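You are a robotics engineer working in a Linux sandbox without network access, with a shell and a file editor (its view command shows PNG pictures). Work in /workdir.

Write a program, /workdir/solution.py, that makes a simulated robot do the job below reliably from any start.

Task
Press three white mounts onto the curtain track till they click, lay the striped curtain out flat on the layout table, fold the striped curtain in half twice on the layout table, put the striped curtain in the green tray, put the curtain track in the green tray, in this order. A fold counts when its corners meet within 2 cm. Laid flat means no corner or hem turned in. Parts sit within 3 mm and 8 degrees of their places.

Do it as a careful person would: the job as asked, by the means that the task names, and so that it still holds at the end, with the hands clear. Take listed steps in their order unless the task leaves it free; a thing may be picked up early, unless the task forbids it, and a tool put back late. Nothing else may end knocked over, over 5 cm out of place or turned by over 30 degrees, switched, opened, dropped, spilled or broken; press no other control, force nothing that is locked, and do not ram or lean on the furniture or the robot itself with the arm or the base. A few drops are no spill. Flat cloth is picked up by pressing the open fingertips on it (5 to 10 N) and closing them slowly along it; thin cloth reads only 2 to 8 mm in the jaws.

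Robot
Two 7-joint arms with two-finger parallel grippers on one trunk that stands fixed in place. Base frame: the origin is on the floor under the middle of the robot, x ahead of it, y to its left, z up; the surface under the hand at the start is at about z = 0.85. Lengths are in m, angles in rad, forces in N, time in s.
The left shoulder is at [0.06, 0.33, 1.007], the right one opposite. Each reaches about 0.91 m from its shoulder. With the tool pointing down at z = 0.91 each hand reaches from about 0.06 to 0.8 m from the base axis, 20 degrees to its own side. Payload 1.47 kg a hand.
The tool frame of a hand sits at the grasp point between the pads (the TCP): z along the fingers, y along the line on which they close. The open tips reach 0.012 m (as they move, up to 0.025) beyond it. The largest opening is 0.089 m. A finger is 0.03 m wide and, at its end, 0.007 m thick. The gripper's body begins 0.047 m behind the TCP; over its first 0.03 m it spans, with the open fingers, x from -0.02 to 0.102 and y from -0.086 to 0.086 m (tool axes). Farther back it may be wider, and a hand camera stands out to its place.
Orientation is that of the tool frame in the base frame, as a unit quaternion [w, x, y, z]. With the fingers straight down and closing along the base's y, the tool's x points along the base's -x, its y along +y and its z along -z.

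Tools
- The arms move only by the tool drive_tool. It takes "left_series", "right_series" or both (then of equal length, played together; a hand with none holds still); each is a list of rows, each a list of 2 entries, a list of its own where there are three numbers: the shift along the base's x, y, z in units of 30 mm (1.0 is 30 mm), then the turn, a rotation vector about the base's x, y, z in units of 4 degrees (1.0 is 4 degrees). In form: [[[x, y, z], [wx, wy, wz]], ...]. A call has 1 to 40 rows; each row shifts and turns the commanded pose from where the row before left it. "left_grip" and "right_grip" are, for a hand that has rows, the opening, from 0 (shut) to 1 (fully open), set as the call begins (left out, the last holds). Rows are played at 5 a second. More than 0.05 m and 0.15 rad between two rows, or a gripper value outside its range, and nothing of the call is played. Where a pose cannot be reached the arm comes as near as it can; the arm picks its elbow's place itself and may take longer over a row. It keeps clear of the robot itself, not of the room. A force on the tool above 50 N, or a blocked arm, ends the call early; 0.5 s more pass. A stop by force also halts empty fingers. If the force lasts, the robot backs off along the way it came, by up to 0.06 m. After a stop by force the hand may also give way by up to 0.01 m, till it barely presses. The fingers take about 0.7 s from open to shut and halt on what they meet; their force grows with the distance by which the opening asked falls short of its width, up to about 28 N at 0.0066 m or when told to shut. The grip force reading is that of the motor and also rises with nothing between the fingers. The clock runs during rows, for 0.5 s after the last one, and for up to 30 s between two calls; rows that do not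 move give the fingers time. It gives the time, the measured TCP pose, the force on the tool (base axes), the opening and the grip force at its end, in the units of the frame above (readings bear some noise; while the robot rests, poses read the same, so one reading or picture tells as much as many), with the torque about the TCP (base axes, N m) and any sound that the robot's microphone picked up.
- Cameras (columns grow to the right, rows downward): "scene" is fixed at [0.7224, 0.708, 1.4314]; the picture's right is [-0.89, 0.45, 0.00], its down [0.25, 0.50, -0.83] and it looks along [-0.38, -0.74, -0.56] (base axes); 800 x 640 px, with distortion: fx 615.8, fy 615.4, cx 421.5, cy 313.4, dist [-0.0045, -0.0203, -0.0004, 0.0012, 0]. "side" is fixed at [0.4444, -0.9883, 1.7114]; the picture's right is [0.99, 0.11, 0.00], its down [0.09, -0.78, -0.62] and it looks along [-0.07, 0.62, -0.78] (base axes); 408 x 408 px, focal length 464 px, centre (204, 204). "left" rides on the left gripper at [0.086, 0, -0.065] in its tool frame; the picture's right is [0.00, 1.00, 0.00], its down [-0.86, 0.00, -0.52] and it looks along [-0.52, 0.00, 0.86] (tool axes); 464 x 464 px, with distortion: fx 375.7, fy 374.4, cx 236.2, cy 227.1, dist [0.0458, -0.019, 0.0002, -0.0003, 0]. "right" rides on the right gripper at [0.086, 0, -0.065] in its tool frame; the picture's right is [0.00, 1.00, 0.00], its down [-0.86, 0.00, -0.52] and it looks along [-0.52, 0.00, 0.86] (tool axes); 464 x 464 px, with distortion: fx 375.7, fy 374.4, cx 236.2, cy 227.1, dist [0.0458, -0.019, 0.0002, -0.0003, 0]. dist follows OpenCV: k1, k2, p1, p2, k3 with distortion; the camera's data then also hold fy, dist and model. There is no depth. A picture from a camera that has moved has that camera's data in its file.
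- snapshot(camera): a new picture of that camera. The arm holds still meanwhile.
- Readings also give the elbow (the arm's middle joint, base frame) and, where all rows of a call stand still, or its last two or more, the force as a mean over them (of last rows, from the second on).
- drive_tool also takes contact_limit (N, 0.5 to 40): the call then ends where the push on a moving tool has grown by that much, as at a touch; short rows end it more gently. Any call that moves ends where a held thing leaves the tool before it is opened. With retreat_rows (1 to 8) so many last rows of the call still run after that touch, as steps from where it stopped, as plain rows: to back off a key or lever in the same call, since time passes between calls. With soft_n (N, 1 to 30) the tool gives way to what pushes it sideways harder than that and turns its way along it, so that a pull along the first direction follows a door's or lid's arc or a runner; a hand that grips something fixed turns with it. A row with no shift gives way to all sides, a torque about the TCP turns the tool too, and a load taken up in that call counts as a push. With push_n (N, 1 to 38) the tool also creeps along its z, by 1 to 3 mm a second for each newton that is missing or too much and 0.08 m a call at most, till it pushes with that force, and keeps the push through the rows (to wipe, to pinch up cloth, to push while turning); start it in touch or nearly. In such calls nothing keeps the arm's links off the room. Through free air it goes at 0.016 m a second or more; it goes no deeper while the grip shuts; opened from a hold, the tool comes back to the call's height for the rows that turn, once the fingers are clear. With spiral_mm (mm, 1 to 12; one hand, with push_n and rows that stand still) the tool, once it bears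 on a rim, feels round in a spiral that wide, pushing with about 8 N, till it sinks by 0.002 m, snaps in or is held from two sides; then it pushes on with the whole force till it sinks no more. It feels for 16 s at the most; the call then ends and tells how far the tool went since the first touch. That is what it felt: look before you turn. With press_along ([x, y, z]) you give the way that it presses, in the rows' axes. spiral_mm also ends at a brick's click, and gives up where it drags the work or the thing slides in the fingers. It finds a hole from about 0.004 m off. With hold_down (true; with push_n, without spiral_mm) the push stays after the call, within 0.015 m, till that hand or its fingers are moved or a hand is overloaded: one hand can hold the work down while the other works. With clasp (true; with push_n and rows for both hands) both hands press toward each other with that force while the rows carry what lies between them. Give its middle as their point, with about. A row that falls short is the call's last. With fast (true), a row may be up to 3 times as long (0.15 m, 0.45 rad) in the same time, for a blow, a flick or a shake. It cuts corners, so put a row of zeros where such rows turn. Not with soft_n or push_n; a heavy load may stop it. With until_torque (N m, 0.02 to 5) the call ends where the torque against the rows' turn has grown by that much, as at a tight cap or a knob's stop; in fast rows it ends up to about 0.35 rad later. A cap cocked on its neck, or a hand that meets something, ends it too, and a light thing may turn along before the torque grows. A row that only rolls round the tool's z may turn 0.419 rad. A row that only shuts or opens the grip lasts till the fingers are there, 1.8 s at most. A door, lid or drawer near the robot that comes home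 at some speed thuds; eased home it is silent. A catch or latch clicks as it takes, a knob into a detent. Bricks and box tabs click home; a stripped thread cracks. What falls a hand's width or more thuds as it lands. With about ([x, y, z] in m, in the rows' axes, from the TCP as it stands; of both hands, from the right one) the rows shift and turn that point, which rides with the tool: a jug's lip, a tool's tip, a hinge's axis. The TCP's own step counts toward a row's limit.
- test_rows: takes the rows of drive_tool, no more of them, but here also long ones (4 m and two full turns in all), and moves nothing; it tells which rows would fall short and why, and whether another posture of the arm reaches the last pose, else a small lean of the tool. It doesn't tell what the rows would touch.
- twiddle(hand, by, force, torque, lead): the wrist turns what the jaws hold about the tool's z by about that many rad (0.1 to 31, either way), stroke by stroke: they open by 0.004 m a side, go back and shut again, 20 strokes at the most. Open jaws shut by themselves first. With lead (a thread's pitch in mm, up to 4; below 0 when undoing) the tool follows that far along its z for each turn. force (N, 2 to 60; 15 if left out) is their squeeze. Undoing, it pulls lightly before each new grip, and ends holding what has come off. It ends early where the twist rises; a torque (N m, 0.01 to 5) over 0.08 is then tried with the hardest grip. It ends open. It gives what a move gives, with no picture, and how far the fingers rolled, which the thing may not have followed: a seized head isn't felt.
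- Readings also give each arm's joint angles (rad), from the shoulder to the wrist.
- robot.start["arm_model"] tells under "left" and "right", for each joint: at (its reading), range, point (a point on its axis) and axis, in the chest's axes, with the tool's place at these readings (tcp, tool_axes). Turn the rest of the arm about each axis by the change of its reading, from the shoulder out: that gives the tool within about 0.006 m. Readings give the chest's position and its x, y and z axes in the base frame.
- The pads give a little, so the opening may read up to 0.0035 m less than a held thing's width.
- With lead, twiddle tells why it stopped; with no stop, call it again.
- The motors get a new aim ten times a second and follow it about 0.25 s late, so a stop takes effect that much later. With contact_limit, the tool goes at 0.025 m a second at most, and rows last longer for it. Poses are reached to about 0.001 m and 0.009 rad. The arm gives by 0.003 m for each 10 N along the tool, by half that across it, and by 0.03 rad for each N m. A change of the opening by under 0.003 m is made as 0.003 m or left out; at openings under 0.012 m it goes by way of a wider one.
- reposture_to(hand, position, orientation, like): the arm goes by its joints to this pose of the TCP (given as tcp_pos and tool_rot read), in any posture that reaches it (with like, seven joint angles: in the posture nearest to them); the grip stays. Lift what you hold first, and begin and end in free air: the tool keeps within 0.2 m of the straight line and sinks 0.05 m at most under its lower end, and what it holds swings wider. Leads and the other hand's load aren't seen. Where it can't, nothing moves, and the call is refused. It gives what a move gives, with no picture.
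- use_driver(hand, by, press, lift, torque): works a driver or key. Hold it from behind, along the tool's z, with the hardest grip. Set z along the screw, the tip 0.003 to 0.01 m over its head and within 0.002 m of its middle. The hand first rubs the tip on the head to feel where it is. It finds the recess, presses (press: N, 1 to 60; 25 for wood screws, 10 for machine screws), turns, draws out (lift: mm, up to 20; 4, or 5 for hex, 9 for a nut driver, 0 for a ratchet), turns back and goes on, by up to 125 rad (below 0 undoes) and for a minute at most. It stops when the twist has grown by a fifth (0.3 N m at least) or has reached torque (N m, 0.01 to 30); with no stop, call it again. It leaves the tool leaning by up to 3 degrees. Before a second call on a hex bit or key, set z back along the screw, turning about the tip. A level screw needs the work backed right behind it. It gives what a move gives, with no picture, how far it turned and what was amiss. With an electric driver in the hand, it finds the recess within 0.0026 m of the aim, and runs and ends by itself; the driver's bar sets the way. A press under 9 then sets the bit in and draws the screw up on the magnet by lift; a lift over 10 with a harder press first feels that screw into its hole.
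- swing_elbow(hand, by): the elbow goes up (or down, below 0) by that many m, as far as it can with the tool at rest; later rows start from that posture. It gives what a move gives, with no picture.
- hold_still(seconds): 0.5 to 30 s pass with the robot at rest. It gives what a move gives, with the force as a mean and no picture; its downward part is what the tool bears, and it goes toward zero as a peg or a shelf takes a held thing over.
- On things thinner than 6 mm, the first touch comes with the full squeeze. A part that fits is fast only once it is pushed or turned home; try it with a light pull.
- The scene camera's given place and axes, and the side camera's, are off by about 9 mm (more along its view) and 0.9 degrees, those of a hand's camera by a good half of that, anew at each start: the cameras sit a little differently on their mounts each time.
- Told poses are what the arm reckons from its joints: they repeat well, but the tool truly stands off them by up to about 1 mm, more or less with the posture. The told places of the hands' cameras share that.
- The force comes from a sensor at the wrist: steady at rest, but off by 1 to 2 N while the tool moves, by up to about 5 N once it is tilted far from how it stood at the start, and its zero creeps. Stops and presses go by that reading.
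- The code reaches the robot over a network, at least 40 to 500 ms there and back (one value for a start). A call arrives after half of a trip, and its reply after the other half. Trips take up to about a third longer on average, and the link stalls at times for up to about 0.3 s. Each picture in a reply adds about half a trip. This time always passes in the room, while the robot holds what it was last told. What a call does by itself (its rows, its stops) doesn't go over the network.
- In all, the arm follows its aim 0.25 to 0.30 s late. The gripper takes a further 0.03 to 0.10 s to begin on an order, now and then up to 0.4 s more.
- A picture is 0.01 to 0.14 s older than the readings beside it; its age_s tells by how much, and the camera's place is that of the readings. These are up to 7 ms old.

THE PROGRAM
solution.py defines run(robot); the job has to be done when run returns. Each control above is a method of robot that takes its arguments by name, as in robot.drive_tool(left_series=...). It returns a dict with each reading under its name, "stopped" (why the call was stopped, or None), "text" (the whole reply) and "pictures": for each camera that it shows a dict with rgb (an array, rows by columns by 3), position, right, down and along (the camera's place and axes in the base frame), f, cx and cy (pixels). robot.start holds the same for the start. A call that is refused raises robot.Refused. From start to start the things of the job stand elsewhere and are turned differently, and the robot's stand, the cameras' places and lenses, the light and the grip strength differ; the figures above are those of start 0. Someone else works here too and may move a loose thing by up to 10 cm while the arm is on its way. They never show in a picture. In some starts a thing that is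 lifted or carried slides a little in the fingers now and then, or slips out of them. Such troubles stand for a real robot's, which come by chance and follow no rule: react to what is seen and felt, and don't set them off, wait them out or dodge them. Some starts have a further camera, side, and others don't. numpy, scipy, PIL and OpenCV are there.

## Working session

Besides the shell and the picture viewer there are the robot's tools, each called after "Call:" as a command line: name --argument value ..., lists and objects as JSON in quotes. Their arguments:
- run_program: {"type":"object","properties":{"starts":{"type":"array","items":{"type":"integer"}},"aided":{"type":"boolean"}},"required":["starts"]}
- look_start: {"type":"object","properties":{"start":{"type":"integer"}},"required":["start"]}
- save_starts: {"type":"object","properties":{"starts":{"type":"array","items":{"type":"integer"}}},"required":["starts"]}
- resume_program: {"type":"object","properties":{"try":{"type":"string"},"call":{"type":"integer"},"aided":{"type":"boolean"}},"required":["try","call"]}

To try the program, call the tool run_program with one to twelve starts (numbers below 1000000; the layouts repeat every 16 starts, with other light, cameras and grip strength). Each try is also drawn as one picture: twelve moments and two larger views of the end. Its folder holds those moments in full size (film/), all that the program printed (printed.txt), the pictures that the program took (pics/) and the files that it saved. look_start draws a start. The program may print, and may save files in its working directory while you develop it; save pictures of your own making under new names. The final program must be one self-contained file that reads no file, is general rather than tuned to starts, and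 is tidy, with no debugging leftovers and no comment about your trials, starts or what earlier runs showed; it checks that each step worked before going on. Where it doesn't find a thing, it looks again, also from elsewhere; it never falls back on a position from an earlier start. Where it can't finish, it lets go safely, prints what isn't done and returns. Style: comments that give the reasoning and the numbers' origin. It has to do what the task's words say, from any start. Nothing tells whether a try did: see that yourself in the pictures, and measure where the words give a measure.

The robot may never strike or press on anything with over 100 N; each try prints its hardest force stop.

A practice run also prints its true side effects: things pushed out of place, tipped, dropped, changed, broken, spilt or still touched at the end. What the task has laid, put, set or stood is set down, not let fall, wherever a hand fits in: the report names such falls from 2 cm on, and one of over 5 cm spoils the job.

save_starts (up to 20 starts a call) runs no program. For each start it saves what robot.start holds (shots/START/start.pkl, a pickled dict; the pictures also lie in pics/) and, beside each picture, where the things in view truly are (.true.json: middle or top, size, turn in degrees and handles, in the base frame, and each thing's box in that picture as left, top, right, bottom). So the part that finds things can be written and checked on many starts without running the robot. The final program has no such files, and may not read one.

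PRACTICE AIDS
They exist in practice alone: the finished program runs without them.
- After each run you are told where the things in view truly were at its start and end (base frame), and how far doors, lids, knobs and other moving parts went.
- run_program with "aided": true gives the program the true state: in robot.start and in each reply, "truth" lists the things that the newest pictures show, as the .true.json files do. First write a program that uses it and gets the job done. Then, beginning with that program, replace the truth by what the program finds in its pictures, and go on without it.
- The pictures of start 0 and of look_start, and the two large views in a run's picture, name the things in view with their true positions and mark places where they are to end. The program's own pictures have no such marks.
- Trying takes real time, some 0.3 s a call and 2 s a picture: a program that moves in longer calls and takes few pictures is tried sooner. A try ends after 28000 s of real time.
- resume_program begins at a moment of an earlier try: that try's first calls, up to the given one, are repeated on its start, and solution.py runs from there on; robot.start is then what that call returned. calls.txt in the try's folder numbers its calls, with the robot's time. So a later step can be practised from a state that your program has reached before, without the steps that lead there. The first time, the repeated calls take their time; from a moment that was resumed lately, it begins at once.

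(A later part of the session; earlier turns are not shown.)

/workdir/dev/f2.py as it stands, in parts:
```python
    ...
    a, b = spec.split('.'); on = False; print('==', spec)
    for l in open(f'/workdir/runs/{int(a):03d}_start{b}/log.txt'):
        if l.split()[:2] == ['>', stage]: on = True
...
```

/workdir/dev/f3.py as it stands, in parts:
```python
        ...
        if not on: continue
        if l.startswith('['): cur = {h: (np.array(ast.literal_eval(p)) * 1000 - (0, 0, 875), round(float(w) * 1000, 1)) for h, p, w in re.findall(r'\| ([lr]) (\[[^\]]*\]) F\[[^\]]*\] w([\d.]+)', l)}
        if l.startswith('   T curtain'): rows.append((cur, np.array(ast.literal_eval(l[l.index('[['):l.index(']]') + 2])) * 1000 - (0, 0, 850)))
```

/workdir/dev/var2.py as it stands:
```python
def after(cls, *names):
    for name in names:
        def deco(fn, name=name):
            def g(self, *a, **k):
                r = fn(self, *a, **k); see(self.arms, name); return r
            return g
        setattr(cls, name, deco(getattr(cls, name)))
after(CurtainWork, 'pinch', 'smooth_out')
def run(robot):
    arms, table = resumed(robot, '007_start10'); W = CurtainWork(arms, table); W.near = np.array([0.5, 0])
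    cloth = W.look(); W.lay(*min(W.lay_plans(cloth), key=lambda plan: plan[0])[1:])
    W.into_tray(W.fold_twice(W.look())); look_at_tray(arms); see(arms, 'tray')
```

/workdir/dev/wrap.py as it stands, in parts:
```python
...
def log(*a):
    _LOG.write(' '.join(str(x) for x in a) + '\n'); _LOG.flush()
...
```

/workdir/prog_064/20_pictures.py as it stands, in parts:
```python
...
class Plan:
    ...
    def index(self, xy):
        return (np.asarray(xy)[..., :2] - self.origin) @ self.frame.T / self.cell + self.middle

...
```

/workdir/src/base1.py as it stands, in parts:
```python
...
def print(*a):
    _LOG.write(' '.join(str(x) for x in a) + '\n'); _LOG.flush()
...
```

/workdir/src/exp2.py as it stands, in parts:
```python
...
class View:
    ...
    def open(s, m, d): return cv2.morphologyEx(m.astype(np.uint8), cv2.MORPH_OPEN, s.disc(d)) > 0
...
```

Call:
run_program --starts '[3,7,13,14,16,17,18,20,22,24,25,26]' --aided true

```text
start 3: the program ran to its end; ended at 678 s after 415 calls; force stops 2, the hardest at 56 N; side effects: kit curtain is still touched; picture: runs/065_start3/film.png
truly, at the start (base frame, m): curtain track middle [0.748, -0.176, 0.86], turned -77.0 degrees; track mount middle [0.738, 0.171, 0.861], turned -24.0 degrees; track mount middle [0.525, -0.139, 0.861], turned 91.0 degrees; track mount middle [0.64, -0.133, 0.861], turned 108.0 degrees; striped curtain middle [0.504, 0.218, 0.866], its own corners [[0.503, 0.311, 0.851], [0.395, 0.213, 0.851], [0.615, 0.116, 0.851], [0.593, 0.3, 0.851]], 25% lying open; layout table top [0.54, -0.15, 0.85], turned -90.0 degrees; green tray top [0.485, -0.53, 0.854], turned -90.0 degrees
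truly, at the end (base frame, m): curtain track middle [0.74, -0.407, 0.86], turned -78.0 degrees; track mount middle [0.717, -0.294, 0.873], turned 2.0 degrees; track mount middle [0.763, -0.52, 0.873], turned -92.0 degrees; track mount middle [0.74, -0.407, 0.873], turned 129.0 degrees; striped curtain middle [0.413, 0.252, 1.126], its own corners [[0.459, 0.294, 0.958], [0.401, 0.317, 0.963], [0.39, 0.226, 1.142], [0.367, 0.24, 1.176]], 10% lying open; layout table top [0.54, -0.15, 0.85], turned -90.0 degrees; green tray top [0.485, -0.53, 0.854], turned -90.0 degrees; kit tray middle [0.485, -0.53, 0.867], turned -90.0 degrees
parked at 195; 
 0 0.12 ((0, 0), (0.3, -0.3)) dlu flaw 0.010; F1 [16, 13]; uF2 [56, 54, 18, 40, 20, 14]; t338; 
 0.7 0 ((0.3, -0.3), (0, -0.3)) susulsusususususulslate

start 7: the program ran to its end; ended at 153 s after 108 calls; force stops 0; side effects: none; picture: runs/065_start7/film.png
truly, at the start (base frame, m): curtain track middle [0.58, 0.003, 0.86], turned -150.0 degrees; track mount middle [0.679, 0.287, 0.861], turned -23.0 degrees; track mount middle [0.641, 0.124, 0.861], turned 121.0 degrees; track mount middle [0.691, 0.358, 0.861], turned 53.0 degrees; striped curtain middle [0.47, 0.305, 0.865], its own corners [[0.448, 0.416, 0.851], [0.362, 0.309, 0.858], [0.579, 0.245, 0.851], [0.556, 0.399, 0.851]], 29% lying open; layout table top [0.54, -0.1, 0.85], turned -90.0 degrees; green tray top [0.485, -0.48, 0.854], turned -90.0 degrees; van curtain middle [0.48, 0.649, 0.851], its own corners [[0.317, 0.859, 0.851], [0.317, 0.455, 0.851], [0.635, 0.447, 0.851], [0.634, 0.849, 0.851]], 100% lying open
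truly, at the end (base frame, m): curtain track middle [0.545, -0.004, 0.86], turned -180.0 degrees; track mount middle [0.545, -0.004, 0.873], turned -124.0 degrees; track mount middle [0.43, -0.004, 0.873], turned 46.0 degrees; track mount middle [0.807, -0.04, 0.861], turned -161.0 degrees; striped curtain middle [0.47, 0.305, 0.865], its own corners [[0.448, 0.416, 0.851], [0.362, 0.309, 0.858], [0.579, 0.245, 0.851], [0.556, 0.399, 0.851]], 29% lying open; layout table top [0.54, -0.1, 0.85], turned -90.0 degrees; green tray top [0.485, -0.48, 0.854], turned -90.0 degrees
Not done a mount is out of reach

start 13: the program ran to its end; ended at 682 s after 377 calls; force stops 0; side effects: kit curtain is still touched; picture: runs/065_start13/film.png
truly, at the start (base frame, m): curtain track middle [0.63, -0.111, 0.86], turned 27.0 degrees; track mount middle [0.654, 0.393, 0.861], turned -122.0 degrees; track mount middle [0.686, 0.185, 0.861], turned 41.0 degrees; track mount middle [0.76, 0.304, 0.861], turned -19.0 degrees; striped curtain middle [0.378, 0.294, 0.868], its own corners [[0.379, 0.395, 0.851], [0.265, 0.29, 0.851], [0.478, 0.177, 0.851], [0.447, 0.368, 0.851]], 25% lying open; layout table top [0.49, -0.1, 0.85], turned -90.0 degrees; green tray top [0.435, -0.48, 0.854], turned -90.0 degrees; van curtain middle [0.43, 0.649, 0.851], its own corners [[0.267, 0.859, 0.851], [0.267, 0.455, 0.851], [0.585, 0.447, 0.851], [0.584, 0.849, 0.851]], 100% lying open
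truly, at the end (base frame, m): curtain track middle [0.701, -0.41, 0.86], turned 90.0 degrees; track mount middle [0.701, -0.525, 0.873], turned -123.0 degrees; track mount middle [0.701, -0.41, 0.873], turned 56.0 degrees; track mount middle [0.701, -0.295, 0.873], turned -18.0 degrees; striped curtain middle [0.363, 0.223, 1.068], its own corners [[0.356, 0.165, 1.142], [0.382, 0.261, 0.852], [0.316, 0.247, 0.884], [0.369, 0.209, 1.185]], 12% lying open; layout table top [0.49, -0.1, 0.85], turned -90.0 degrees; green tray top [0.435, -0.48, 0.854], turned -90.0 degrees; kit tray middle [0.435, -0.48, 0.867], turned -90.0 degrees; lining carpet piece middle [0.502, -0.782, 0.851], its own corners [[0.38, -0.657, 0.854], [0.375, -0.895, 0.851], [0.616, -0.902, 0.852], [0.621, -0.663, 0.851]], 100% lying open
parked at 196; 
 0 0.12 ((0, 0), (0, -0.3)) dlu flaw 0.010; F1 [15, 8]; uF2 [19, 30, 15, 14, 9, 16]; t356; 
 0 0 ((0, 0), (0, 0.3)) susulususulussuslate

start 14: the program ran to its end; ended at 700 s after 366 calls; force stops 0; side effects: none; picture: runs/065_start14/film.png
truly, at the start (base frame, m): curtain track middle [0.514, 0.087, 0.86], turned 142.0 degrees; track mount middle [0.774, 0.117, 0.861], turned -28.0 degrees; track mount middle [0.689, 0.384, 0.861], turned 57.0 degrees; track mount middle [0.637, -0.196, 0.861], turned -41.0 degrees; striped curtain middle [0.47, 0.355, 0.865], its own corners [[0.448, 0.466, 0.851], [0.362, 0.359, 0.858], [0.579, 0.295, 0.851], [0.556, 0.449, 0.851]], 29% lying open; layout table top [0.54, -0.05, 0.85], turned -90.0 degrees; green tray top [0.485, -0.43, 0.854], turned -90.0 degrees
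truly, at the end (base frame, m): curtain track middle [0.74, -0.41, 0.86], turned 90.0 degrees; track mount middle [0.74, -0.295, 0.873], turned -13.0 degrees; track mount middle [0.74, -0.41, 0.873], turned 57.0 degrees; track mount middle [0.74, -0.525, 0.873], turned -56.0 degrees; striped curtain middle [0.332, -0.119, 0.849], its own corners [[0.243, -0.074, 0.729], [0.218, -0.236, 0.816], [0.477, -0.081, 0.856], [0.281, -0.061, 0.851]], 35% lying open; layout table top [0.54, -0.05, 0.85], turned -90.0 degrees; green tray top [0.485, -0.43, 0.854], turned -90.0 degrees; kit tray middle [0.485, -0.43, 0.867], turned -90.0 degrees; lining carpet piece middle [0.552, -0.732, 0.851], its own corners [[0.43, -0.607, 0.854], [0.425, -0.845, 0.851], [0.666, -0.852, 0.852], [0.671, -0.613, 0.851]], 100% lying open
parked at 217; 
 0 0 ((0, 0), (0, -0.3)) dlu flaw 0.007; F1 [14, 10]; uF2 [27, 29, 13, 9, 18, 22]; t379; 
 0 0.12 ((0, 0), (0, 0.3)) sususususulusullate

start 16: the program ran to its end; ended at 642 s after 408 calls; force stops 2, the hardest at 61 N; side effects: kit curtain is still touched; picture: runs/065_start16/film.png
truly, at the start (base frame, m): curtain track middle [0.461, -0.178, 0.86], turned -17.0 degrees; track mount middle [0.642, 0.292, 0.861], turned -148.0 degrees; track mount middle [0.693, -0.101, 0.861], turned -2.0 degrees; track mount middle [0.687, 0.17, 0.861], turned -55.0 degrees; striped curtain middle [0.343, 0.159, 0.866], its own corners [[0.33, 0.263, 0.851], [0.237, 0.146, 0.857], [0.45, 0.076, 0.851], [0.456, 0.247, 0.851]], 25% lying open; layout table top [0.44, -0.2, 0.85], turned -90.0 degrees; green tray top [0.385, -0.58, 0.854], turned -90.0 degrees; van curtain middle [0.38, 0.549, 0.851], its own corners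 [[0.217, 0.759, 0.851], [0.217, 0.355, 0.851], [0.535, 0.347, 0.851], [0.534, 0.749, 0.851]], 100% lying open; kit tray middle [0.385, -0.58, 0.867], turned -90.0 degrees; van curtain middle [0.76, 0.549, 0.851], its own corners [[0.597, 0.759, 0.851], [0.598, 0.355, 0.852], [0.915, 0.346, 0.851], [0.914, 0.75, 0.851]], 100% lying open
truly, at the end (base frame, m): curtain track middle [0.631, -0.41, 0.86], turned 101.0 degrees; track mount middle [0.654, -0.523, 0.873], turned -137.0 degrees; track mount middle [0.609, -0.297, 0.873], turned 175.0 degrees; track mount middle [0.631, -0.41, 0.873], turned -28.0 degrees; striped curtain middle [0.282, 0.144, 0.852], its own corners [[0.524, 0.131, 0.859], [0.149, 0.138, 0.839], [0.129, 0.064, 0.765], [0.25, 0.094, 0.854]], 33% lying open; layout table top [0.44, -0.2, 0.85], turned -90.0 degrees; green tray top [0.385, -0.58, 0.854], turned -90.0 degrees; fabric swatch middle [0.85, -0.138, 0.852], its own corners [[0.75, -0.089, 0.851], [0.751, -0.089, 0.854], [0.95, -0.094, 0.853], [0.949, -0.092, 0.851]], 52% lying open; fabric swatch middle [0.85, 0.102, 0.852], its own corners [[0.75, 0.151, 0.851], [0.751, 0.151, 0.854], [0.95, 0.146, 0.853], [0.949, 0.148, 0.851]], 52% lying open; fabric swatch middle [0.85, -0.378, 0.852], its own corners [[0.75, -0.329, 0.851], [0.751, -0.329, 0.854], [0.95, -0.334, 0.853], [0.949, -0.332, 0.851]], 51% lying open; van curtain middle [0.38, 0.549, 0.851], its own corners [[0.217, 0.759, 0.851], [0.217, 0.355, 0.851], [0.535, 0.347, 0.851], [0.534, 0.749, 0.851]], 100% lying open
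parked at 161; 
 0.7 0.12 ((0.3, -0.3), (0, 0.3)) dlu flaw 0.015; F1 [10, 4]; F2 [16, 17, 13, 6, 18, 15]; t296; 
 0 0 ((0, 0), (0.3, -0.3)) susususususulususullate

start 17: the program ran to its end; ended at 681 s after 385 calls; force stops 0; side effects: kit curtain is still touched; picture: runs/065_start17/film.png
truly, at the start (base frame, m): curtain track middle [0.598, 0.0, 0.86], turned -118.0 degrees; track mount middle [0.696, 0.197, 0.861], turned -83.0 degrees; track mount middle [0.638, 0.317, 0.861], turned 95.0 degrees; track mount middle [0.628, 0.263, 0.861], turned -121.0 degrees; striped curtain middle [0.42, 0.329, 0.865], its own corners [[0.405, 0.436, 0.851], [0.309, 0.327, 0.851], [0.538, 0.25, 0.851], [0.475, 0.412, 0.854]], 27% lying open; layout table top [0.49, -0.05, 0.85], turned -90.0 degrees; green tray top [0.435, -0.43, 0.854], turned -90.0 degrees; kit tray middle [0.435, -0.43, 0.867], turned -90.0 degrees
truly, at the end (base frame, m): curtain track middle [0.7, -0.409, 0.86], turned -90.0 degrees; track mount middle [0.7, -0.294, 0.873], turned -68.0 degrees; track mount middle [0.701, -0.524, 0.873], turned 96.0 degrees; track mount middle [0.7, -0.409, 0.873], turned -121.0 degrees; striped curtain middle [0.4, -0.092, 0.862], its own corners [[0.452, -0.037, 0.851], [0.334, 0.064, 0.851], [0.348, 0.003, 0.851], [0.424, -0.101, 0.851]], 35% lying open; layout table top [0.49, -0.05, 0.85], turned -90.0 degrees; green tray top [0.435, -0.43, 0.854], turned -90.0 degrees; kit tray middle [0.435, -0.43, 0.867], turned -90.0 degrees; lining carpet piece middle [0.502, -0.732, 0.851], its own corners [[0.38, -0.607, 0.854], [0.375, -0.845, 0.851], [0.616, -0.852, 0.852], [0.621, -0.613, 0.851]], 100% lying open
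parked at 199; 
 0.7 0 ((0.3, -0.3), (0, 0.3)) dlu flaw 0.009; F1 [1, 25]; uF2 [27, 21, 7, 16, 42, 35]; t360; 
 0 0.12 ((0, 0), (0.3, -0.3)) sulssulsulsusulate

start 18: the program ran to its end; ended at 701 s after 403 calls; force stops 4, the hardest at 64 N; side effects: none; picture: runs/065_start18/film.png
truly, at the start (base frame, m): curtain track middle [0.623, -0.159, 0.86], turned 87.0 degrees; track mount middle [0.613, 0.039, 0.861], turned 8.0 degrees; track mount middle [0.697, -0.12, 0.861], turned -12.0 degrees; track mount middle [0.51, 0.138, 0.861], turned -68.0 degrees; striped curtain middle [0.315, 0.329, 0.869], its own corners [[0.294, 0.44, 0.851], [0.204, 0.316, 0.852], [0.415, 0.228, 0.851], [0.408, 0.413, 0.851]], 24% lying open; layout table top [0.44, -0.05, 0.85], turned -90.0 degrees; green tray top [0.385, -0.43, 0.854], turned -90.0 degrees; kit tray middle [0.385, -0.43, 0.867], turned -90.0 degrees
truly, at the end (base frame, m): curtain track middle [0.651, -0.41, 0.86], turned 90.0 degrees; track mount middle [0.651, -0.41, 0.873], turned 38.0 degrees; track mount middle [0.65, -0.295, 0.873], turned -27.0 degrees; track mount middle [0.651, -0.525, 0.873], turned -38.0 degrees; striped curtain middle [0.412, 0.081, 0.857], its own corners [[0.39, 0.111, 0.859], [0.523, 0.133, 0.864], [0.436, -0.063, 0.851], [0.222, 0.137, 0.858]], 48% lying open; layout table top [0.44, -0.05, 0.85], turned -90.0 degrees; green tray top [0.385, -0.43, 0.854], turned -90.0 degrees; kit tray middle [0.385, -0.43, 0.867], turned -90.0 degrees; lining carpet piece middle [0.452, -0.732, 0.851], its own corners [[0.33, -0.607, 0.854], [0.325, -0.845, 0.851], [0.566, -0.852, 0.852], [0.571, -0.613, 0.851]], 100% lying open
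parked at 220; 
 0 0.12 ((0, 0), (0, -0.3)) dlu flaw 0.009; F1 [9, 7]; F2 [19, 6, 22, 12, 28, 6]; t353; 
 0.7 0 ((-0.3, 0.3), (0, 0.3)) sulususulsulsusululate

start 20: the program ran to its end; ended at 733 s after 447 calls; force stops 0; side effects: kit curtain is still touched; picture: runs/065_start20/film.png
truly, at the start (base frame, m): curtain track middle [0.606, -0.048, 0.86], turned 77.0 degrees; track mount middle [0.706, 0.279, 0.861], turned 180.0 degrees; track mount middle [0.688, 0.232, 0.861], turned -23.0 degrees; track mount middle [0.594, 0.386, 0.861], turned -6.0 degrees; striped curtain middle [0.42, 0.305, 0.865], its own corners [[0.398, 0.416, 0.851], [0.312, 0.309, 0.858], [0.529, 0.245, 0.851], [0.506, 0.399, 0.851]], 29% lying open; layout table top [0.49, -0.1, 0.85], turned -90.0 degrees; green tray top [0.435, -0.48, 0.854], turned -90.0 degrees
truly, at the end (base frame, m): curtain track middle [0.7, -0.41, 0.86], turned 90.0 degrees; track mount middle [0.7, -0.41, 0.873], turned 179.0 degrees; track mount middle [0.701, -0.525, 0.873], turned -54.0 degrees; track mount middle [0.7, -0.295, 0.873], turned 61.0 degrees; striped curtain middle [0.352, 0.22, 1.044], its own corners [[0.392, 0.226, 0.852], [0.385, 0.27, 1.019], [0.407, 0.2, 1.257], [0.398, 0.193, 0.9]], 8% lying open; layout table top [0.49, -0.1, 0.85], turned -90.0 degrees; green tray top [0.435, -0.48, 0.854], turned -90.0 degrees; kit tray middle [0.435, -0.48, 0.867], turned -90.0 degrees; lining carpet piece middle [0.502, -0.782, 0.851], its own corners [[0.38, -0.657, 0.854], [0.375, -0.895, 0.851], [0.616, -0.902, 0.852], [0.621, -0.663, 0.851]], 100% lying open
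parked at 248; 
 0 0 ((0, 0), (0, -0.3)) dlu flaw 0.007; F1 [12, 9]; uF2 [18, 16, 12, 7, 19, 13]; t391; 
 0.7 0.12 ((-0.3, 0.3), (0, 0.3)) susulususususulususlate

start 22: the program ran to its end; ended at 665 s after 413 calls; force stops 0; side effects: kit curtain is still touched; picture: runs/065_start22/film.png
truly, at the start (base frame, m): curtain track middle [0.559, 0.172, 0.86], turned -176.0 degrees; track mount middle [0.532, 0.379, 0.861], turned -33.0 degrees; track mount middle [0.684, -0.001, 0.861], turned -33.0 degrees; track mount middle [0.606, -0.179, 0.861], turned 148.0 degrees; striped curtain middle [0.37, 0.355, 0.865], its own corners [[0.348, 0.466, 0.851], [0.262, 0.359, 0.858], [0.479, 0.295, 0.851], [0.456, 0.449, 0.851]], 29% lying open; layout table top [0.44, -0.05, 0.85], turned -90.0 degrees; green tray top [0.385, -0.43, 0.854], turned -90.0 degrees
truly, at the end (base frame, m): curtain track middle [0.65, -0.411, 0.86], turned -90.0 degrees; track mount middle [0.651, -0.526, 0.873], turned 147.0 degrees; track mount middle [0.65, -0.296, 0.873], turned 117.0 degrees; track mount middle [0.65, -0.411, 0.873], turned -47.0 degrees; striped curtain middle [0.313, -0.025, 0.861], its own corners [[0.221, 0.151, 0.851], [0.269, -0.015, 0.853], [0.41, -0.153, 0.881], [0.334, 0.002, 0.85]], 29% lying open; layout table top [0.44, -0.05, 0.85], turned -90.0 degrees; green tray top [0.385, -0.43, 0.854], turned -90.0 degrees; kit tray middle [0.385, -0.43, 0.867], turned -90.0 degrees; lining carpet piece middle [0.452, -0.732, 0.851], its own corners [[0.33, -0.607, 0.854], [0.325, -0.845, 0.851], [0.566, -0.852, 0.852], [0.571, -0.613, 0.851]], 100% lying open
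parked at 185; 
 0 0.12 ((0, 0), (0, 0.3)) dlu flaw 0.009; F1 [10, 12]; uF2 [13, 5, 11, 6, 17, 10]; t330; 
 0 0 ((0, 0), (0.3, -0.3)) susulususususususulate

start 24: the program ran to its end; ended at 653 s after 378 calls; force stops 3, the hardest at 67 N; side effects: none; picture: runs/065_start24/film.png
truly, at the start (base frame, m): curtain track middle [0.549, 0.208, 0.86], turned -5.0 degrees; track mount middle [0.752, 0.315, 0.861], turned 127.0 degrees; track mount middle [0.633, 0.29, 0.861], turned -108.0 degrees; track mount middle [0.592, 0.111, 0.861], turned -16.0 degrees; striped curtain middle [0.42, 0.405, 0.865], its own corners [[0.398, 0.516, 0.851], [0.312, 0.409, 0.858], [0.529, 0.345, 0.851], [0.506, 0.499, 0.851]], 29% lying open; layout table top [0.49, 0.0, 0.85], turned -90.0 degrees; green tray top [0.435, -0.38, 0.854], turned -90.0 degrees
truly, at the end (base frame, m): curtain track middle [0.7, -0.409, 0.86], turned -90.0 degrees; track mount middle [0.7, -0.294, 0.873], turned 126.0 degrees; track mount middle [0.7, -0.524, 0.873], turned -108.0 degrees; track mount middle [0.7, -0.409, 0.873], turned -2.0 degrees; striped curtain middle [0.445, 0.116, 0.856], its own corners [[0.473, 0.106, 0.855], [0.245, 0.206, 0.851], [0.315, 0.033, 0.864], [0.629, 0.159, 0.854]], 47% lying open; layout table top [0.49, 0.0, 0.85], turned -90.0 degrees; green tray top [0.435, -0.38, 0.854], turned -90.0 degrees; kit tray middle [0.435, -0.38, 0.867], turned -90.0 degrees; fabric swatch middle [0.9, 0.062, 0.852], its own corners [[0.8, 0.111, 0.851], [0.801, 0.111, 0.854], [1.0, 0.106, 0.853], [0.999, 0.108, 0.851]], 52% lying open; fabric swatch middle [0.9, 0.302, 0.852], its own corners [[0.8, 0.351, 0.851], [0.801, 0.351, 0.854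], [1.0, 0.346, 0.853], [0.999, 0.348, 0.851]], 52% lying open; lining carpet piece middle [0.502, -0.682, 0.851], its own corners [[0.38, -0.557, 0.854], [0.375, -0.795, 0.851], [0.616, -0.802, 0.852], [0.621, -0.563, 0.851]], 100% lying open; fabric swatch middle [0.9, -0.178, 0.852], its own corners [[0.8, -0.129, 0.851], [0.801, -0.129, 0.854], [1.0, -0.134, 0.853], [0.999, -0.132, 0.851]], 51% lying open
parked at 172; 
 0 0 ((0, 0), (0, 0.3)) dlu flaw 0.010; F1 [15, 11]; F2 [26, 5, 21, 8, 29, 11]; t323; 
 0 0.12 ((0, 0), (0.3, -0.3)) susulusulussuluslate

start 25: the program ran to its end; ended at 680 s after 370 calls; force stops 0; side effects: kit curtain is still touched; picture: runs/065_start25/film.png
truly, at the start (base frame, m): curtain track middle [0.569, 0.241, 0.86], turned 2.0 degrees; track mount middle [0.608, 0.463, 0.861], turned 69.0 degrees; track mount middle [0.654, 0.336, 0.861], turned -9.0 degrees; track mount middle [0.622, -0.045, 0.861], turned -124.0 degrees; striped curtain middle [0.33, 0.374, 0.871], its own corners [[0.318, 0.487, 0.851], [0.221, 0.371, 0.851], [0.447, 0.327, 0.851], [0.392, 0.444, 0.851]], 23% lying open; layout table top [0.44, 0.0, 0.85], turned -90.0 degrees; green tray top [0.385, -0.38, 0.854], turned -90.0 degrees
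truly, at the end (base frame, m): curtain track middle [0.641, -0.412, 0.86], turned -90.0 degrees; track mount middle [0.641, -0.527, 0.873], turned 54.0 degrees; track mount middle [0.641, -0.412, 0.873], turned -11.0 degrees; track mount middle [0.641, -0.297, 0.873], turned -154.0 degrees; striped curtain middle [0.362, -0.032, 0.86], its own corners [[0.376, 0.085, 0.852], [0.313, 0.078, 0.851], [0.321, -0.014, 0.851], [0.429, -0.039, 0.85]], 34% lying open; layout table top [0.44, 0.0, 0.85], turned -90.0 degrees; green tray top [0.385, -0.38, 0.854], turned -90.0 degrees; kit tray middle [0.385, -0.38, 0.867], turned -90.0 degrees; lining carpet piece middle [0.452, -0.682, 0.851], its own corners [[0.33, -0.557, 0.854], [0.325, -0.795, 0.851], [0.566, -0.802, 0.852], [0.571, -0.563, 0.851]], 100% lying open; fabric swatch middle [0.85, 0.062, 0.852], its own corners [[0.75, 0.111, 0.851], [0.751, 0.111, 0.854], [0.95, 0.106, 0.853], [0.949, 0.108, 0.851]], 52% lying open; fabric swatch middle [0.85, -0.178, 0.852], its own corners [[0.75, -0.129, 0.851], [0.751, -0.129, 0.854], [0.95, -0.134, 0.853], [0.949, -0.132, 0.851]], 51% lying open
parked at 199; 
 0.7 0.12 ((-0.3, 0.3), (0.3, -0.3)) dlusulu flaw 0.006; F1 [20, 7]; F2 [7, 53, 97, 92]; t430; 
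 0 0 ((0, 0), (0, -0.3)) sulusususususlate

start 26: the program ran to its end; ended at 736 s after 347 calls; force stops 0; side effects: none; picture: runs/065_start26/film.png
truly, at the start (base frame, m): curtain track middle [0.658, -0.145, 0.86], turned -166.0 degrees; track mount middle [0.698, 0.057, 0.861], turned -150.0 degrees; track mount middle [0.616, 0.248, 0.861], turned 143.0 degrees; track mount middle [0.574, -0.012, 0.861], turned -86.0 degrees; striped curtain middle [0.457, 0.256, 0.868], its own corners [[0.441, 0.374, 0.851], [0.349, 0.249, 0.851], [0.572, 0.192, 0.851], [0.522, 0.348, 0.851]], 26% lying open; layout table top [0.54, -0.1, 0.85], turned -90.0 degrees; green tray top [0.485, -0.48, 0.854], turned -90.0 degrees
truly, at the end (base frame, m): curtain track middle [0.74, -0.411, 0.86], turned -90.0 degrees; track mount middle [0.74, -0.296, 0.873], turned -123.0 degrees; track mount middle [0.74, -0.526, 0.873], turned 159.0 degrees; track mount middle [0.74, -0.411, 0.873], turned 60.0 degrees; striped curtain middle [0.441, -0.011, 0.856], its own corners [[0.46, -0.031, 0.851], [0.416, 0.157, 0.852], [0.422, 0.078, 0.851], [0.458, -0.276, 0.852]], 66% lying open; layout table top [0.54, -0.1, 0.85], turned -90.0 degrees; green tray top [0.485, -0.48, 0.854], turned -90.0 degrees; kit tray middle [0.485, -0.48, 0.867], turned -90.0 degrees
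parked at 255; 
 0.7 0 ((-0.3, 0.3), (0.3, -0.3)) dlu flaw 0.009; F1 [15, 6]; F2 [8, 12, 8, 3, 10, 12]; t411; 
 0 0.12 ((0, 0), (0, -0.3)) sulsusususususulate
```

```bash
cd /workdir/dev; cat > f4.py <<'E'
# signed corner offsets (in the frame of the packet) through a fold: f4.py 65.3 [k]
import sys, re, ast, glob, numpy as np
np.set_printoptions(legacy='1.25')
for spec in sys.argv[2:]:
    a, b = spec.split('.'); f = f'/workdir/runs/{int(a):03d}_start{b}/log.txt'
    on = False; k = 0; print(spec, [l.strip() for l in open(f) if l.startswith('VAR')][0])
    for l in open(f):
        if l.startswith('> fold '): k += 1; on = k == int(sys.argv[1]); last = None
        elif l.startswith('> look'): on = False
        if not on: continue
        if l.startswith('['): n = l[1:4]; cur = {h: (np.array(ast.literal_eval(p)) * 1000 - (0, 0, 875), round(float(w) * 1000, 1)) for h, p, w in re.findall(r'\| ([lr]) (\[[^\]]*\]) F\[[^\]]*\] w([\d.]+)', l)}
        if l.startswith('   T curtain'):
            c = np.array(ast.literal_eval(l[l.index('[['):l.index(']]') + 2])) * 1000 - (0, 0, 850)
            if len(cur) and (last is None or abs(c - last).max() > 12 and (max(w for _, w in cur.values()) < 11 or min(w for _, w in cur.values()) > 20)):
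                print('  ', n, ' '.join(f'{h}{p.round().astype(int).tolist()}w{w}' for h, (p, w) in cur.items()), 'c0', c[0].round().astype(int).tolist(), '1-0', (c[1] - c[0]).round().astype(int).tolist(), '2-3', (c[2] - c[3]).round().astype(int).tolist(), '3-0', (c[3] - c[0]).round().astype(int).tolist()); last = c
E
python3 f4.py 2 65.3 65.13 65.14 65.16 65.18 65.20 65.22 65.24 65.26 | sed 's/, /,/g'
```

```text
65.3 VAR 0 0.12 ((0,0),(0.3,-0.3))
   192 l[510,-1,70]w43.5 r[335,2,70]w44.1 c0 [329,176,1] 1-0 [-4,-16,0] 2-3 [-2,-13,0] 3-0 [-7,-333,0]
   197 l[509,-1,2]w9.9 r[335,2,2]w10.5 c0 [333,164,1] 1-0 [-5,-16,0] 2-3 [-3,-8,1] 3-0 [-13,-309,0]
   212 l[509,0,5]w2.1 r[334,3,1]w4.5 c0 [332,160,1] 1-0 [-10,-33,0] 2-3 [-4,-7,1] 3-0 [-28,-286,0]
   214 l[205,207,179]w2.1 r[204,33,179]w2.7 c0 [201,30,12] 1-0 [-13,-21,64] 2-3 [1,-6,4] 3-0 [4,-25,31]
   215 l[205,208,109]w2.1 r[206,32,108]w2.7 c0 [199,30,-58] 1-0 [-4,-20,63] 2-3 [3,-6,4] 3-0 [2,-24,30]
   216 l[523,-107,14]w2.1 r[347,-107,14]w2.7 c0 [346,56,1] 1-0 [-20,-55,3] 2-3 [-10,-9,-5] 3-0 [-26,-33,5]
65.13 VAR 0 0.12 ((0,0),(0,-0.3))
   181 l[463,-1,71]w44.0 r[288,0,71]w44.4 c0 [278,173,1] 1-0 [-1,-15,1] 2-3 [-2,-8,1] 3-0 [-3,-335,0]
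   187 l[462,-1,0]w3.6 r[288,0,2]w8.3 c0 [277,158,1] 1-0 [-2,-15,0] 2-3 [-4,-3,1] 3-0 [-2,-306,0]
   201 l[462,0,5]w3.2 r[288,-1,1]w3.6 c0 [267,147,1] 1-0 [-3,-17,0] 2-3 [-6,0,2] 3-0 [-5,-287,0]
   203 l[155,207,178]w3.2 c0 [155,19,24] 1-0 [-10,-6,19] 2-3 [4,-12,12] 3-0 [-1,-8,9]
   204 l[154,208,109]w3.2 c0 [151,21,-47] 1-0 [-7,-7,19] 2-3 [5,-12,13] 3-0 [1,-9,9]
   205 l[473,-108,15]w3.2 r[298,-106,15]w3.2 c0 [283,42,2] 1-0 [-4,-18,1] 2-3 [-10,-13,0] 3-0 [-9,-10,-1]
65.14 VAR 0 0 ((0,0),(0,-0.3))
   181 l[510,0,70]w43.6 r[336,-3,70]w43.6 c0 [324,168,2] 1-0 [-2,-14,4] 2-3 [-2,-10,3] 3-0 [-1,-332,-1]
   186 l[510,-2,2]w10.8 r[336,-2,3]w10.3 c0 [326,156,2] 1-0 [-4,-16,4] 2-3 [-2,-8,3] 3-0 [-3,-306,-1]
   201 l[509,1,6]w3.5 r[335,-2,2]w2.9 c0 [316,144,3] 1-0 [-3,-16,3] 2-3 [-1,-8,3] 3-0 [-14,-271,-2]
   203 r[205,-48,178]w2.9 c0 [196,-57,26] 1-0 [-20,0,26] 2-3 [-4,-15,8] 3-0 [2,-4,9]
   204 l[205,128,109]w3.5 r[204,-48,108]w2.9 c0 [200,-58,-45] 1-0 [-21,-2,27] 2-3 [-3,-15,8] 3-0 [1,-3,9]
   205 l[474,127,14]w3.5 r[474,-47,15]w2.9 c0 [333,-66,2] 1-0 [25,-9,5] 2-3 [12,-19,1] 3-0 [8,-2,-1]
65.16 VAR 0.7 0.12 ((0.3,-0.3),(0,0.3))
   177 l[410,10,75]w43.2 r[250,-25,78]w44.5 c0 [227,161,3] 1-0 [0,-8,7] 2-3 [-3,-3,0] 3-0 [5,-332,-2]
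65.18 VAR 0 0.12 ((0,0),(0,-0.3))
   192 l[415,-1,70]w44.0 r[240,0,70]w44.0 c0 [230,168,1] 1-0 [-3,-9,1] 2-3 [-1,-7,0] 3-0 [-2,-332,0]
   198 l[414,0,1]w3.0 r[240,0,2]w3.7 c0 [222,151,1] 1-0 [-7,-15,0] 2-3 [-3,-2,0] 3-0 [3,-299,0]
   200 l[108,207,177]w3.0 r[110,34,177]w3.3 c0 [116,7,28] 1-0 [-2,-8,23] 2-3 [2,4,1] 3-0 [-6,11,-5]
   201 l[110,207,117]w3.0 r[109,32,108]w3.3 c0 [112,14,-41] 1-0 [-3,-10,22] 2-3 [2,5,1] 3-0 [-6,11,-6]
   202 l[426,-107,15]w3.0 r[252,-107,15]w3.3 c0 [222,31,3] 1-0 [-6,-18,-2] 2-3 [-5,-4,0] 3-0 [11,5,0]
65.20 VAR 0 0 ((0,0),(0,-0.3))
   228 l[463,0,70]w44.1 r[289,0,70]w43.7 c0 [281,168,6] 1-0 [-4,-11,3] 2-3 [1,-9,3] 3-0 [-7,-330,-5]
   233 l[462,-1,2]w10.6 r[288,0,2]w10.3 c0 [275,151,6] 1-0 [-4,-11,2] 2-3 [0,-6,2] 3-0 [-1,-300,-5]
   248 l[463,1,5]w3.0 r[289,0,2]w3.0 c0 [271,146,5] 1-0 [-5,-15,2] 2-3 [-2,-2,3] 3-0 [-10,-287,-4]
   250 l[155,127,178]w3.0 r[154,-47,177]w3.0 c0 [146,-58,28] 1-0 [-5,-12,18] 2-3 [4,-12,11] 3-0 [4,-4,-4]
   251 l[155,127,108]w3.0 r[155,-48,108]w3.0 c0 [141,-60,-41] 1-0 [-3,-11,18] 2-3 [5,-12,11] 3-0 [5,-3,-4]
   252 l[423,128,14]w3.0 r[422,-47,14]w3.0 c0 [283,-63,9] 1-0 [15,-9,1] 2-3 [9,-10,-1] 3-0 [-3,-3,-5]
65.22 VAR 0 0.12 ((0,0),(0,0.3))
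   197 l[413,0,70]w44.1 r[235,0,70]w44.1 c0 [227,167,3] 1-0 [-3,-10,0] 2-3 [-1,-12,1] 3-0 [-3,-329,-2]
   201 l[411,-1,2]w20.7 r[236,-1,2]w21.3 c0 [228,158,3] 1-0 [-2,-11,0] 2-3 [-1,-11,2] 3-0 [-8,-307,-2]
   204 l[410,1,5]w2.9 r[235,-3,6]w2.5 c0 [221,144,3] 1-0 [-3,-13,0] 2-3 [-3,-6,1] 3-0 [-1,-290,-2]
   218 l[410,1,5]w2.9 r[234,-4,4]w3.6 c0 [208,138,3] 1-0 [-3,-14,0] 2-3 [-5,-5,1] 3-0 [16,-285,-2]
   219 l[108,208,178]w2.9 c0 [102,16,27] 1-0 [-9,-7,15] 2-3 [7,-7,-2] 3-0 [0,7,-1]
   220 l[107,208,118]w2.9 c0 [102,22,-43] 1-0 [-10,-7,15] 2-3 [6,-8,-2] 3-0 [0,9,-1]
   221 l[424,-107,14]w2.9 r[249,-107,14]w3.6 c0 [232,36,4] 1-0 [-5,-12,0] 2-3 [-10,-2,-1] 3-0 [7,2,-2]
65.24 VAR 0 0 ((0,0),(0,0.3))
   183 l[463,18,75]w43.7 r[301,-18,78]w43.7 c0 [278,170,2] 1-0 [-2,-14,7] 2-3 [-3,-11,3] 3-0 [-2,-331,-1]
65.26 VAR 0.7 0 ((-0.3,0.3),(0.3,-0.3))
   183 l[512,3,70]w44.1 r[338,5,70]w43.7 c0 [327,174,1] 1-0 [13,-8,1] 2-3 [0,5,4] 3-0 [-5,-337,0]
   189 l[512,4,2]w3.2 r[337,5,2]w2.8 c0 [334,160,1] 1-0 [11,-9,1] 2-3 [-1,4,4] 3-0 [-13,-304,0]
   191 l[206,128,178]w2.8 c0 [209,-58,19] 1-0 [-13,4,14] 2-3 [7,1,9] 3-0 [2,-2,1]
   192 l[205,128,107]w2.8 c0 [203,-59,-50] 1-0 [-12,4,14] 2-3 [7,2,9] 3-0 [2,-2,1]
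   193 l[472,128,14]w2.8 r[472,-47,13]w2.8 c0 [322,-59,2] 1-0 [8,4,2] 2-3 [11,0,-1] 3-0 [1,-3,0]
```

```bash
cd /workdir; head -qn1 dev/var*.py | cat -n | cut -c1-150; ls dev/var*.py | tr '\n' ' '; echo; for r in $(ls runs | cut -c1-3 | sort -u | sed -n '38,62p'); do echo "== $r $(ls -d runs/${r}_* | wc -l)"; for f in $(ls runs/${r}_*/printed.txt | head -12); do tr '\n' ' ' < $f | cut -c1-170; echo; done | grep -i "F1\|F2\|gaps" | head -12; done
```

```text
     1	def _press(self, hand, home):
     2	A = np.array([-0.565, 0.825]); L = np.array([0.825, 0.565])
     3	A = np.array([-0.565, 0.825]); L = np.array([0.825, 0.565])
     4	# full pipeline with data gathering; starts >= 16 first knock mounts over on purpose
     5	# lay variants and mirrored folding; real track stage first
     6	# new second fold, tow; real track stage first
     7	# middle-lift folds, from a flat curtain
     8	# probe: width in the jaws against the place of the pinch
     9	# crease-lift folds, tow; real track stage first
    10	# crease-lift folds, tow; real track stage first
    11	# folds, shake out, folds again, tow; real track stage first
    12	def after(cls, *names):
    13	def hangfold(W, cloth, diag):
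    14	def run(robot):
    15	def run(robot):
    16	def holding(self, hands): return all(self.arms.holds(hand, 0.0006, 0.02) or self.arms.width(hand) > 0.0006 for hand in hands)
    17	def run(robot):
    18	A = np.array([-0.565, 0.825]); L = np.array([0.825, 0.565])
    19	A = np.array([-0.565, 0.825]); L = np.array([0.825, 0.565])
dev/var1.py dev/var10.py dev/var11.py dev/var12.py dev/var13.py dev/var14.py dev/var15.py dev/var16.py dev/var17.py dev/var18.py dev/var19.py dev/var2.py dev/var3.py dev/var4.py dev/var5.py dev/var6.py dev/var7.py dev/var8.py dev/var9.py 
== 039 1
== 040 1
== 041 1
== 042 1
== 043 1
== 044 1
== 045 1
== 046 1
== 047 1
look [[691, 159, 851], [285, 147, 851], [283, -179, 853], [686, -165, 851]] 0.863 0.96 gaps []    box [[279, -179], [689, -164], [692, 161], [284, 149]] look [[266, 71, 8
== 048 1
== 049 1
== 050 1
== 051 1
== 052 1
== 053 1
== 054 1
== 055 1
V 1 ['330/323', '323/315 z24.3', '312/303 z25.1', '307/298 z26.2', '300/291 z27.1', '297/288 z27.5', '292/280 z27.5', '293/275 z27.4', '292/271 z27.0', 'wait 292/271 gf13
== 056 1
V 2 ['330/324', '320/312 z25.8', '305/296 z27.3', '297/282 z27.7', '295/270 z27.2', 'wait 295/270 gf27', 'up 296/270'] [0.0023, 0.0029] hang [(14, 1, 16), (16, -8, 35), (
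== 057 1
== 058 12
parked at 224; F1 [49, 21] flaw 0.010; F2 [17, 28, 19] flaw 0.020; t487; in tray True; done 
parked at 213; F1 [16, 33] flaw 0.008; F2 [15, 16, 17, 45, 48, 34] flaw 0.013; t382; in tray True; done 
parked at 262; F1 [15, 13] flaw 0.009; F2 [14, 34, 31, 29, 15, 27] flaw 0.014; t393; in tray True; done 
parked at 206; F1 [8, 41] flaw 0.010; F2 [11, 15, 22, 49, 59, 39] flaw 0.011; t355; late 
parked at 430; F1 [42, 33] flaw 0.020; F2 [38, 74, 41, 59, 37, 64] flaw 0.027; t577; in tray True; done 
parked at 207; F1 [12, 11] flaw 0.011; F2 [8, 23, 20, 20, 14, 23] flaw 0.011; t324; F1 [11, 7] flaw 0.009; F2 [15, 24, 21, 26, 21, 4] flaw 0.013; t574; in tray True; done
== 059 12
(0.01, 0.04, 'plain', True, -1) parked at 174; flaw 0.013; flaw 0.014; F1 [24, 9]; F2 [24, 9]; t302 
(0.018, 0.045, 'pat', True, 1) parked at 246; flaw 0.011; F1 [21, 7]; F2 [23, 18, 29]; t389 
(0.012, 0.04, 'spread', True, -1) parked at 228; flaw 0.019; flaw 0.023; F1 [33, 19]; F2 [33, 19]; t367 
(0.01, 0.04, 'plain', False, -1) parked at 195; flaw 0.026; flaw 0.024; F1 [12, 32]; F2 [71, 39, 35]; t339 
(0.012, 0.04, 'spread', False, 1) parked at 200; flaw 0.043; flaw 0.017; F1 [9, 18]; F2 [8, 12, 8]; t367 
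(0.012, 0.04, 'spread', True, 1) parked at 151; flaw 0.017; flaw 0.014; F1 [48, 22]; F2 [47, 13, 40]; t317 
(0.01, 0.04, 'plain', True, 1) parked at 286; flaw 0.013; F1 [19, 11]; F2 [17, 17, 22, 22, 11, 19]; t438 
(0.018, 0.045, 'pat', True, -1) parked at 173; flaw 0.017; flaw 0.018; F1 [29, 21]; F2 [29, 21]; t345 
== 060 12
(0.056, -1) parked at 179; flaw 0.011; F1 [13, 5]; F2 [34, 35, 19, 30, 12, 13]; t331; tray [34, 40, 20, 37, 17, 11]; True t368 
(0.056, 1) parked at 199; flaw 0.009; F1 [12, 16]; F2 [8, 14, 22, 20, 26, 16]; t371; tray [18, 26, 44, 31, 48, 13]; True t406 
(0.056, 1) parked at 197; flaw 0.009; F1 [15, 26]; F2 [46, 113]; t357; tray [54]; False t388 
(0.056, -1) parked at 191; flaw 0.010; F1 [9, 12]; F2 [111, 37, 89, 27, 95, 10]; t339; 
(0.064, 1) parked at 148; flaw 0.017; flaw 0.007; F1 [14, 35]; F2 [70, 102]; t334; tray [63, 102]; True t364 
(0.056, -1) parked at 226; flaw 0.011; F1 [15, 22]; F2 [51, 68, 45, 71, 34, 21]; t363; tray [44, 77, 64, 69, 46, 25]; True t397 
(0.056, 1) parked at 182; flaw 0.008; F1 [15, 17]; F2 [51]; t344; 
(0.056, 1) parked at 219; flaw 0.009; F1 [12, 33]; F2 [13, 6, 19, 11, 24, 8]; t399; tray [23, 5, 29, 11, 33, 7]; True t435 
(0.064, 1) parked at 196; flaw 0.007; F1 [10, 2]; F2 [49, 119]; t350; tray [47, 118]; True t380 
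== 061 1
[(0.0, {'left': 0, 'right': -2})] F1 [11, 19] top 0.864 open 0.5; [(0.31, {'left': 0, 'right': -1}), (0.32, {'left': -1, 'right': -2})] F2 [28, 18, 33, 13, 33, 5] top 0.8
== 062 1
== 063 12
((0.07, 0.05), 7, 0, 0.5, 0.13, 0.028) parked at 182; flaw 0.016; F1 [25, 7]; F2 [40, 87, 110]; t327; 
((0.04, 0.04), 7, 0, 0, 0, 0.028) parked at 221; flaw 0.007; F1 [25, 11]; F2 [17, 20, 23, 8, 10, 22]; t367; tray [16, 11, 17, 9, 11, 16]; True t400 
((0.056, 0.05), 7, 0, 0.5, 0.16, 0.018) parked at 324; flaw 0.018; flaw 0.021; F1 [19, 3]; F2 [5, 45, 41, 44, 44, 72]; t498; tray [8, 26, 28, 41, 45, 17]; True t527 
((0.07, 0.03), 7, 0, 0, 0.1, 0.018) parked at 183; flaw 0.009; F1 [8, 14]; F2 [7, 12]; t334; 
((0.04, 0.05), 7, 0.003, 0.5, 0.13, 0.028) parked at 164; flaw 0.010; F1 [25, 8]; F2 [37, 105, 72, 71, 55, 53]; t305; tray [97, 80, 18, 14, 85, 68]; True t334 
((0.056, 0.03), 7, 0.003, 0, 0, 0.028) parked at 212; flaw 0.012; F1 [5, 20]; F2 [9, 95]; t344; 
((0.07, 0.04), 7, 0.003, 0.5, 0.16, 0.018) parked at 202; flaw 0.010; F1 [28, 7]; F2 [23, 30, 36, 8, 16, 34]; t339; tray [31, 26, 18, 6, 32, 31]; True t368 
((0.04, 0.03), 7, 0.003, 0, 0.1, 0.018) parked at 196; flaw 0.009; F1 [21, 9]; F2 [28, 107, 101]; t351; 
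((0.056, 0.04), 7, 0.003, 0.5, 0.13, 0.028) parked at 178; flaw 0.009; F1 [20, 58]; F2 [75, 106, 33, 40, 93, 117]; t327; tray [48, 32, 104]; False t360 
((0.056, 0.04), 7, 0, 0, 0.1, 0.018) parked at 182; flaw 0.009; F1 [12, 4]; F2 [13, 4, 13, 8, 8, 10]; t323; tray [13, 3, 12, 7, 8, 5]; True t352 
```

```bash
cd /workdir; sed -n '/-- folding/,/-- stowing/p' prog_060/70_curtain.py; sed -n '/^def hangfold/,/^def run/p' dev/var2.py | head -50; for r in 040 041 042 043 044 045 046 047 048 049 050 051 052 053 054; do echo "== $r: $(cat runs/${r}_*/printed.txt | grep -o '^[a-zA-Z0-9 ]*\|gaps \[[0-9][^]]*\]' | grep gaps | tr '\n' ' ' | cut -c1-250)"; done
```

```text
    # -- folding

    @staticmethod
    def fold_holds(cloth, folds):
        """Ways to take a short side of the curtain as it lies, with the cloth beyond the hands."""
        box = cloth.quadrangle()[0]
        corners = [Corner(xy, [(other - xy) / norm(other - xy) for other in (box[(k + 1) % 4], box[k - 1])])
                   for k, xy in enumerate(box)]
        for k in range(4):
            a, b = corners[k - 1], corners[k]
            length, drop = norm(b.xy - a.xy), norm(a.xy - box[k - 2])
            if length < drop:
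                # With a camera between them the hands need 0.175; the rest keeps them off the corners.
                spare = min(length - 0.175, 0.028)
                aside = spare * (0.64 if a.xy[0] < b.xy[0] else 0.36)
                pinches = [Pinch.square(a, 0, aside), Pinch.square(b, 1, spare - aside)] if folds \
                    else [Pinch.across(a, 0, True), Pinch.across(b, 1, False)]
                for hold in holds(pinches, length, drop, -WAY * 2 * a.xy[1] * folds):
                    if hold.start().trail < 0:
                        yield hold

    def fold(self, hold, y):
        """Draw the curtain out over the table's edge, and bring the held side back over onto the
        far end. That side is never turned over, so its corners fall where the fingers are."""
        brink, free, depth = self.hang(hold, y, True), hold.free(), hold.drop - hold.free()
        if brink is None:
            return
        # Drawn along at this height, the cloth rises in a curve that is 0.1 of it longer than its span.
        height = 0.26 * free
        foot = brink.moved(0.065, 0, -1)
        hover = foot.moved(0.25 * hold.drop, height, 0)
        if not self.lead(hold.through(foot.moved(0.55 * free, 0.5 * free, 0), foot.moved(0.9 * free, height, 0), hover), rest=1):
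            return
        corners = {}
        for hand, (aside, _) in zip(HANDS, hold.insets()):
            inward = -SIDE[hand] * unit(foot.direction)
            guess = Corner(foot.middle[:2] - (foot.gap / 2 + aside) * inward, [np.array([1.0, 0.0]), inward])
            seen = find_corner(self.arms.look(hand), guess, self.table)
            corners[hand] = guess.xy if seen is None else seen
        for hand in HANDS:      # a camera on the inside sees the lifted cloth in front of the side edge
            if hold.turns[hand] % 2:
                corners[hand][1] = corners[OTHER[hand]][1] + SIDE[hand] * hold.length
        end = replace(hold.on(corners['left'], corners['right'], -1), gap=brink.gap)
        if self.lead(hold.through(end.moved(0.012, 0.035, -1), end)):
            self.spread(hold, end)
        self.near = end.middle[:2] + (hold.drop / 4 - depth, 0)

    def fold_twice(self):
        """Lay the curtain flat and fold it; returns it as it then lies, and whether that is right."""
        cloth = self.lay_flat()
        for folds, y in enumerate((0.0, 0.04)):
            for _ in range(2):      # a pinch that takes nothing leaves it as it was
                ways = list(self.fold_holds(cloth, folds))
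                if ways:
                    self.fold(min(ways, key=lambda hold: hold.cost), y)
                cloth = self.look()
                if cloth.flaw(folds) > 0.02:
                    break
            if not self.well_folded(cloth, folds + 1):
                return cloth, False
        return cloth, True

    # -- stowing
== 040: 
== 041: 
== 042: 
== 043: 
== 044: 
== 045: 
== 046: 
== 047: gaps [6, 16] gaps [7, 33, 35] gaps [7, 17, 18] 
== 048: 
== 049: 
== 050: 
== 051: 
== 052: 
== 053: 
== 054: 
```

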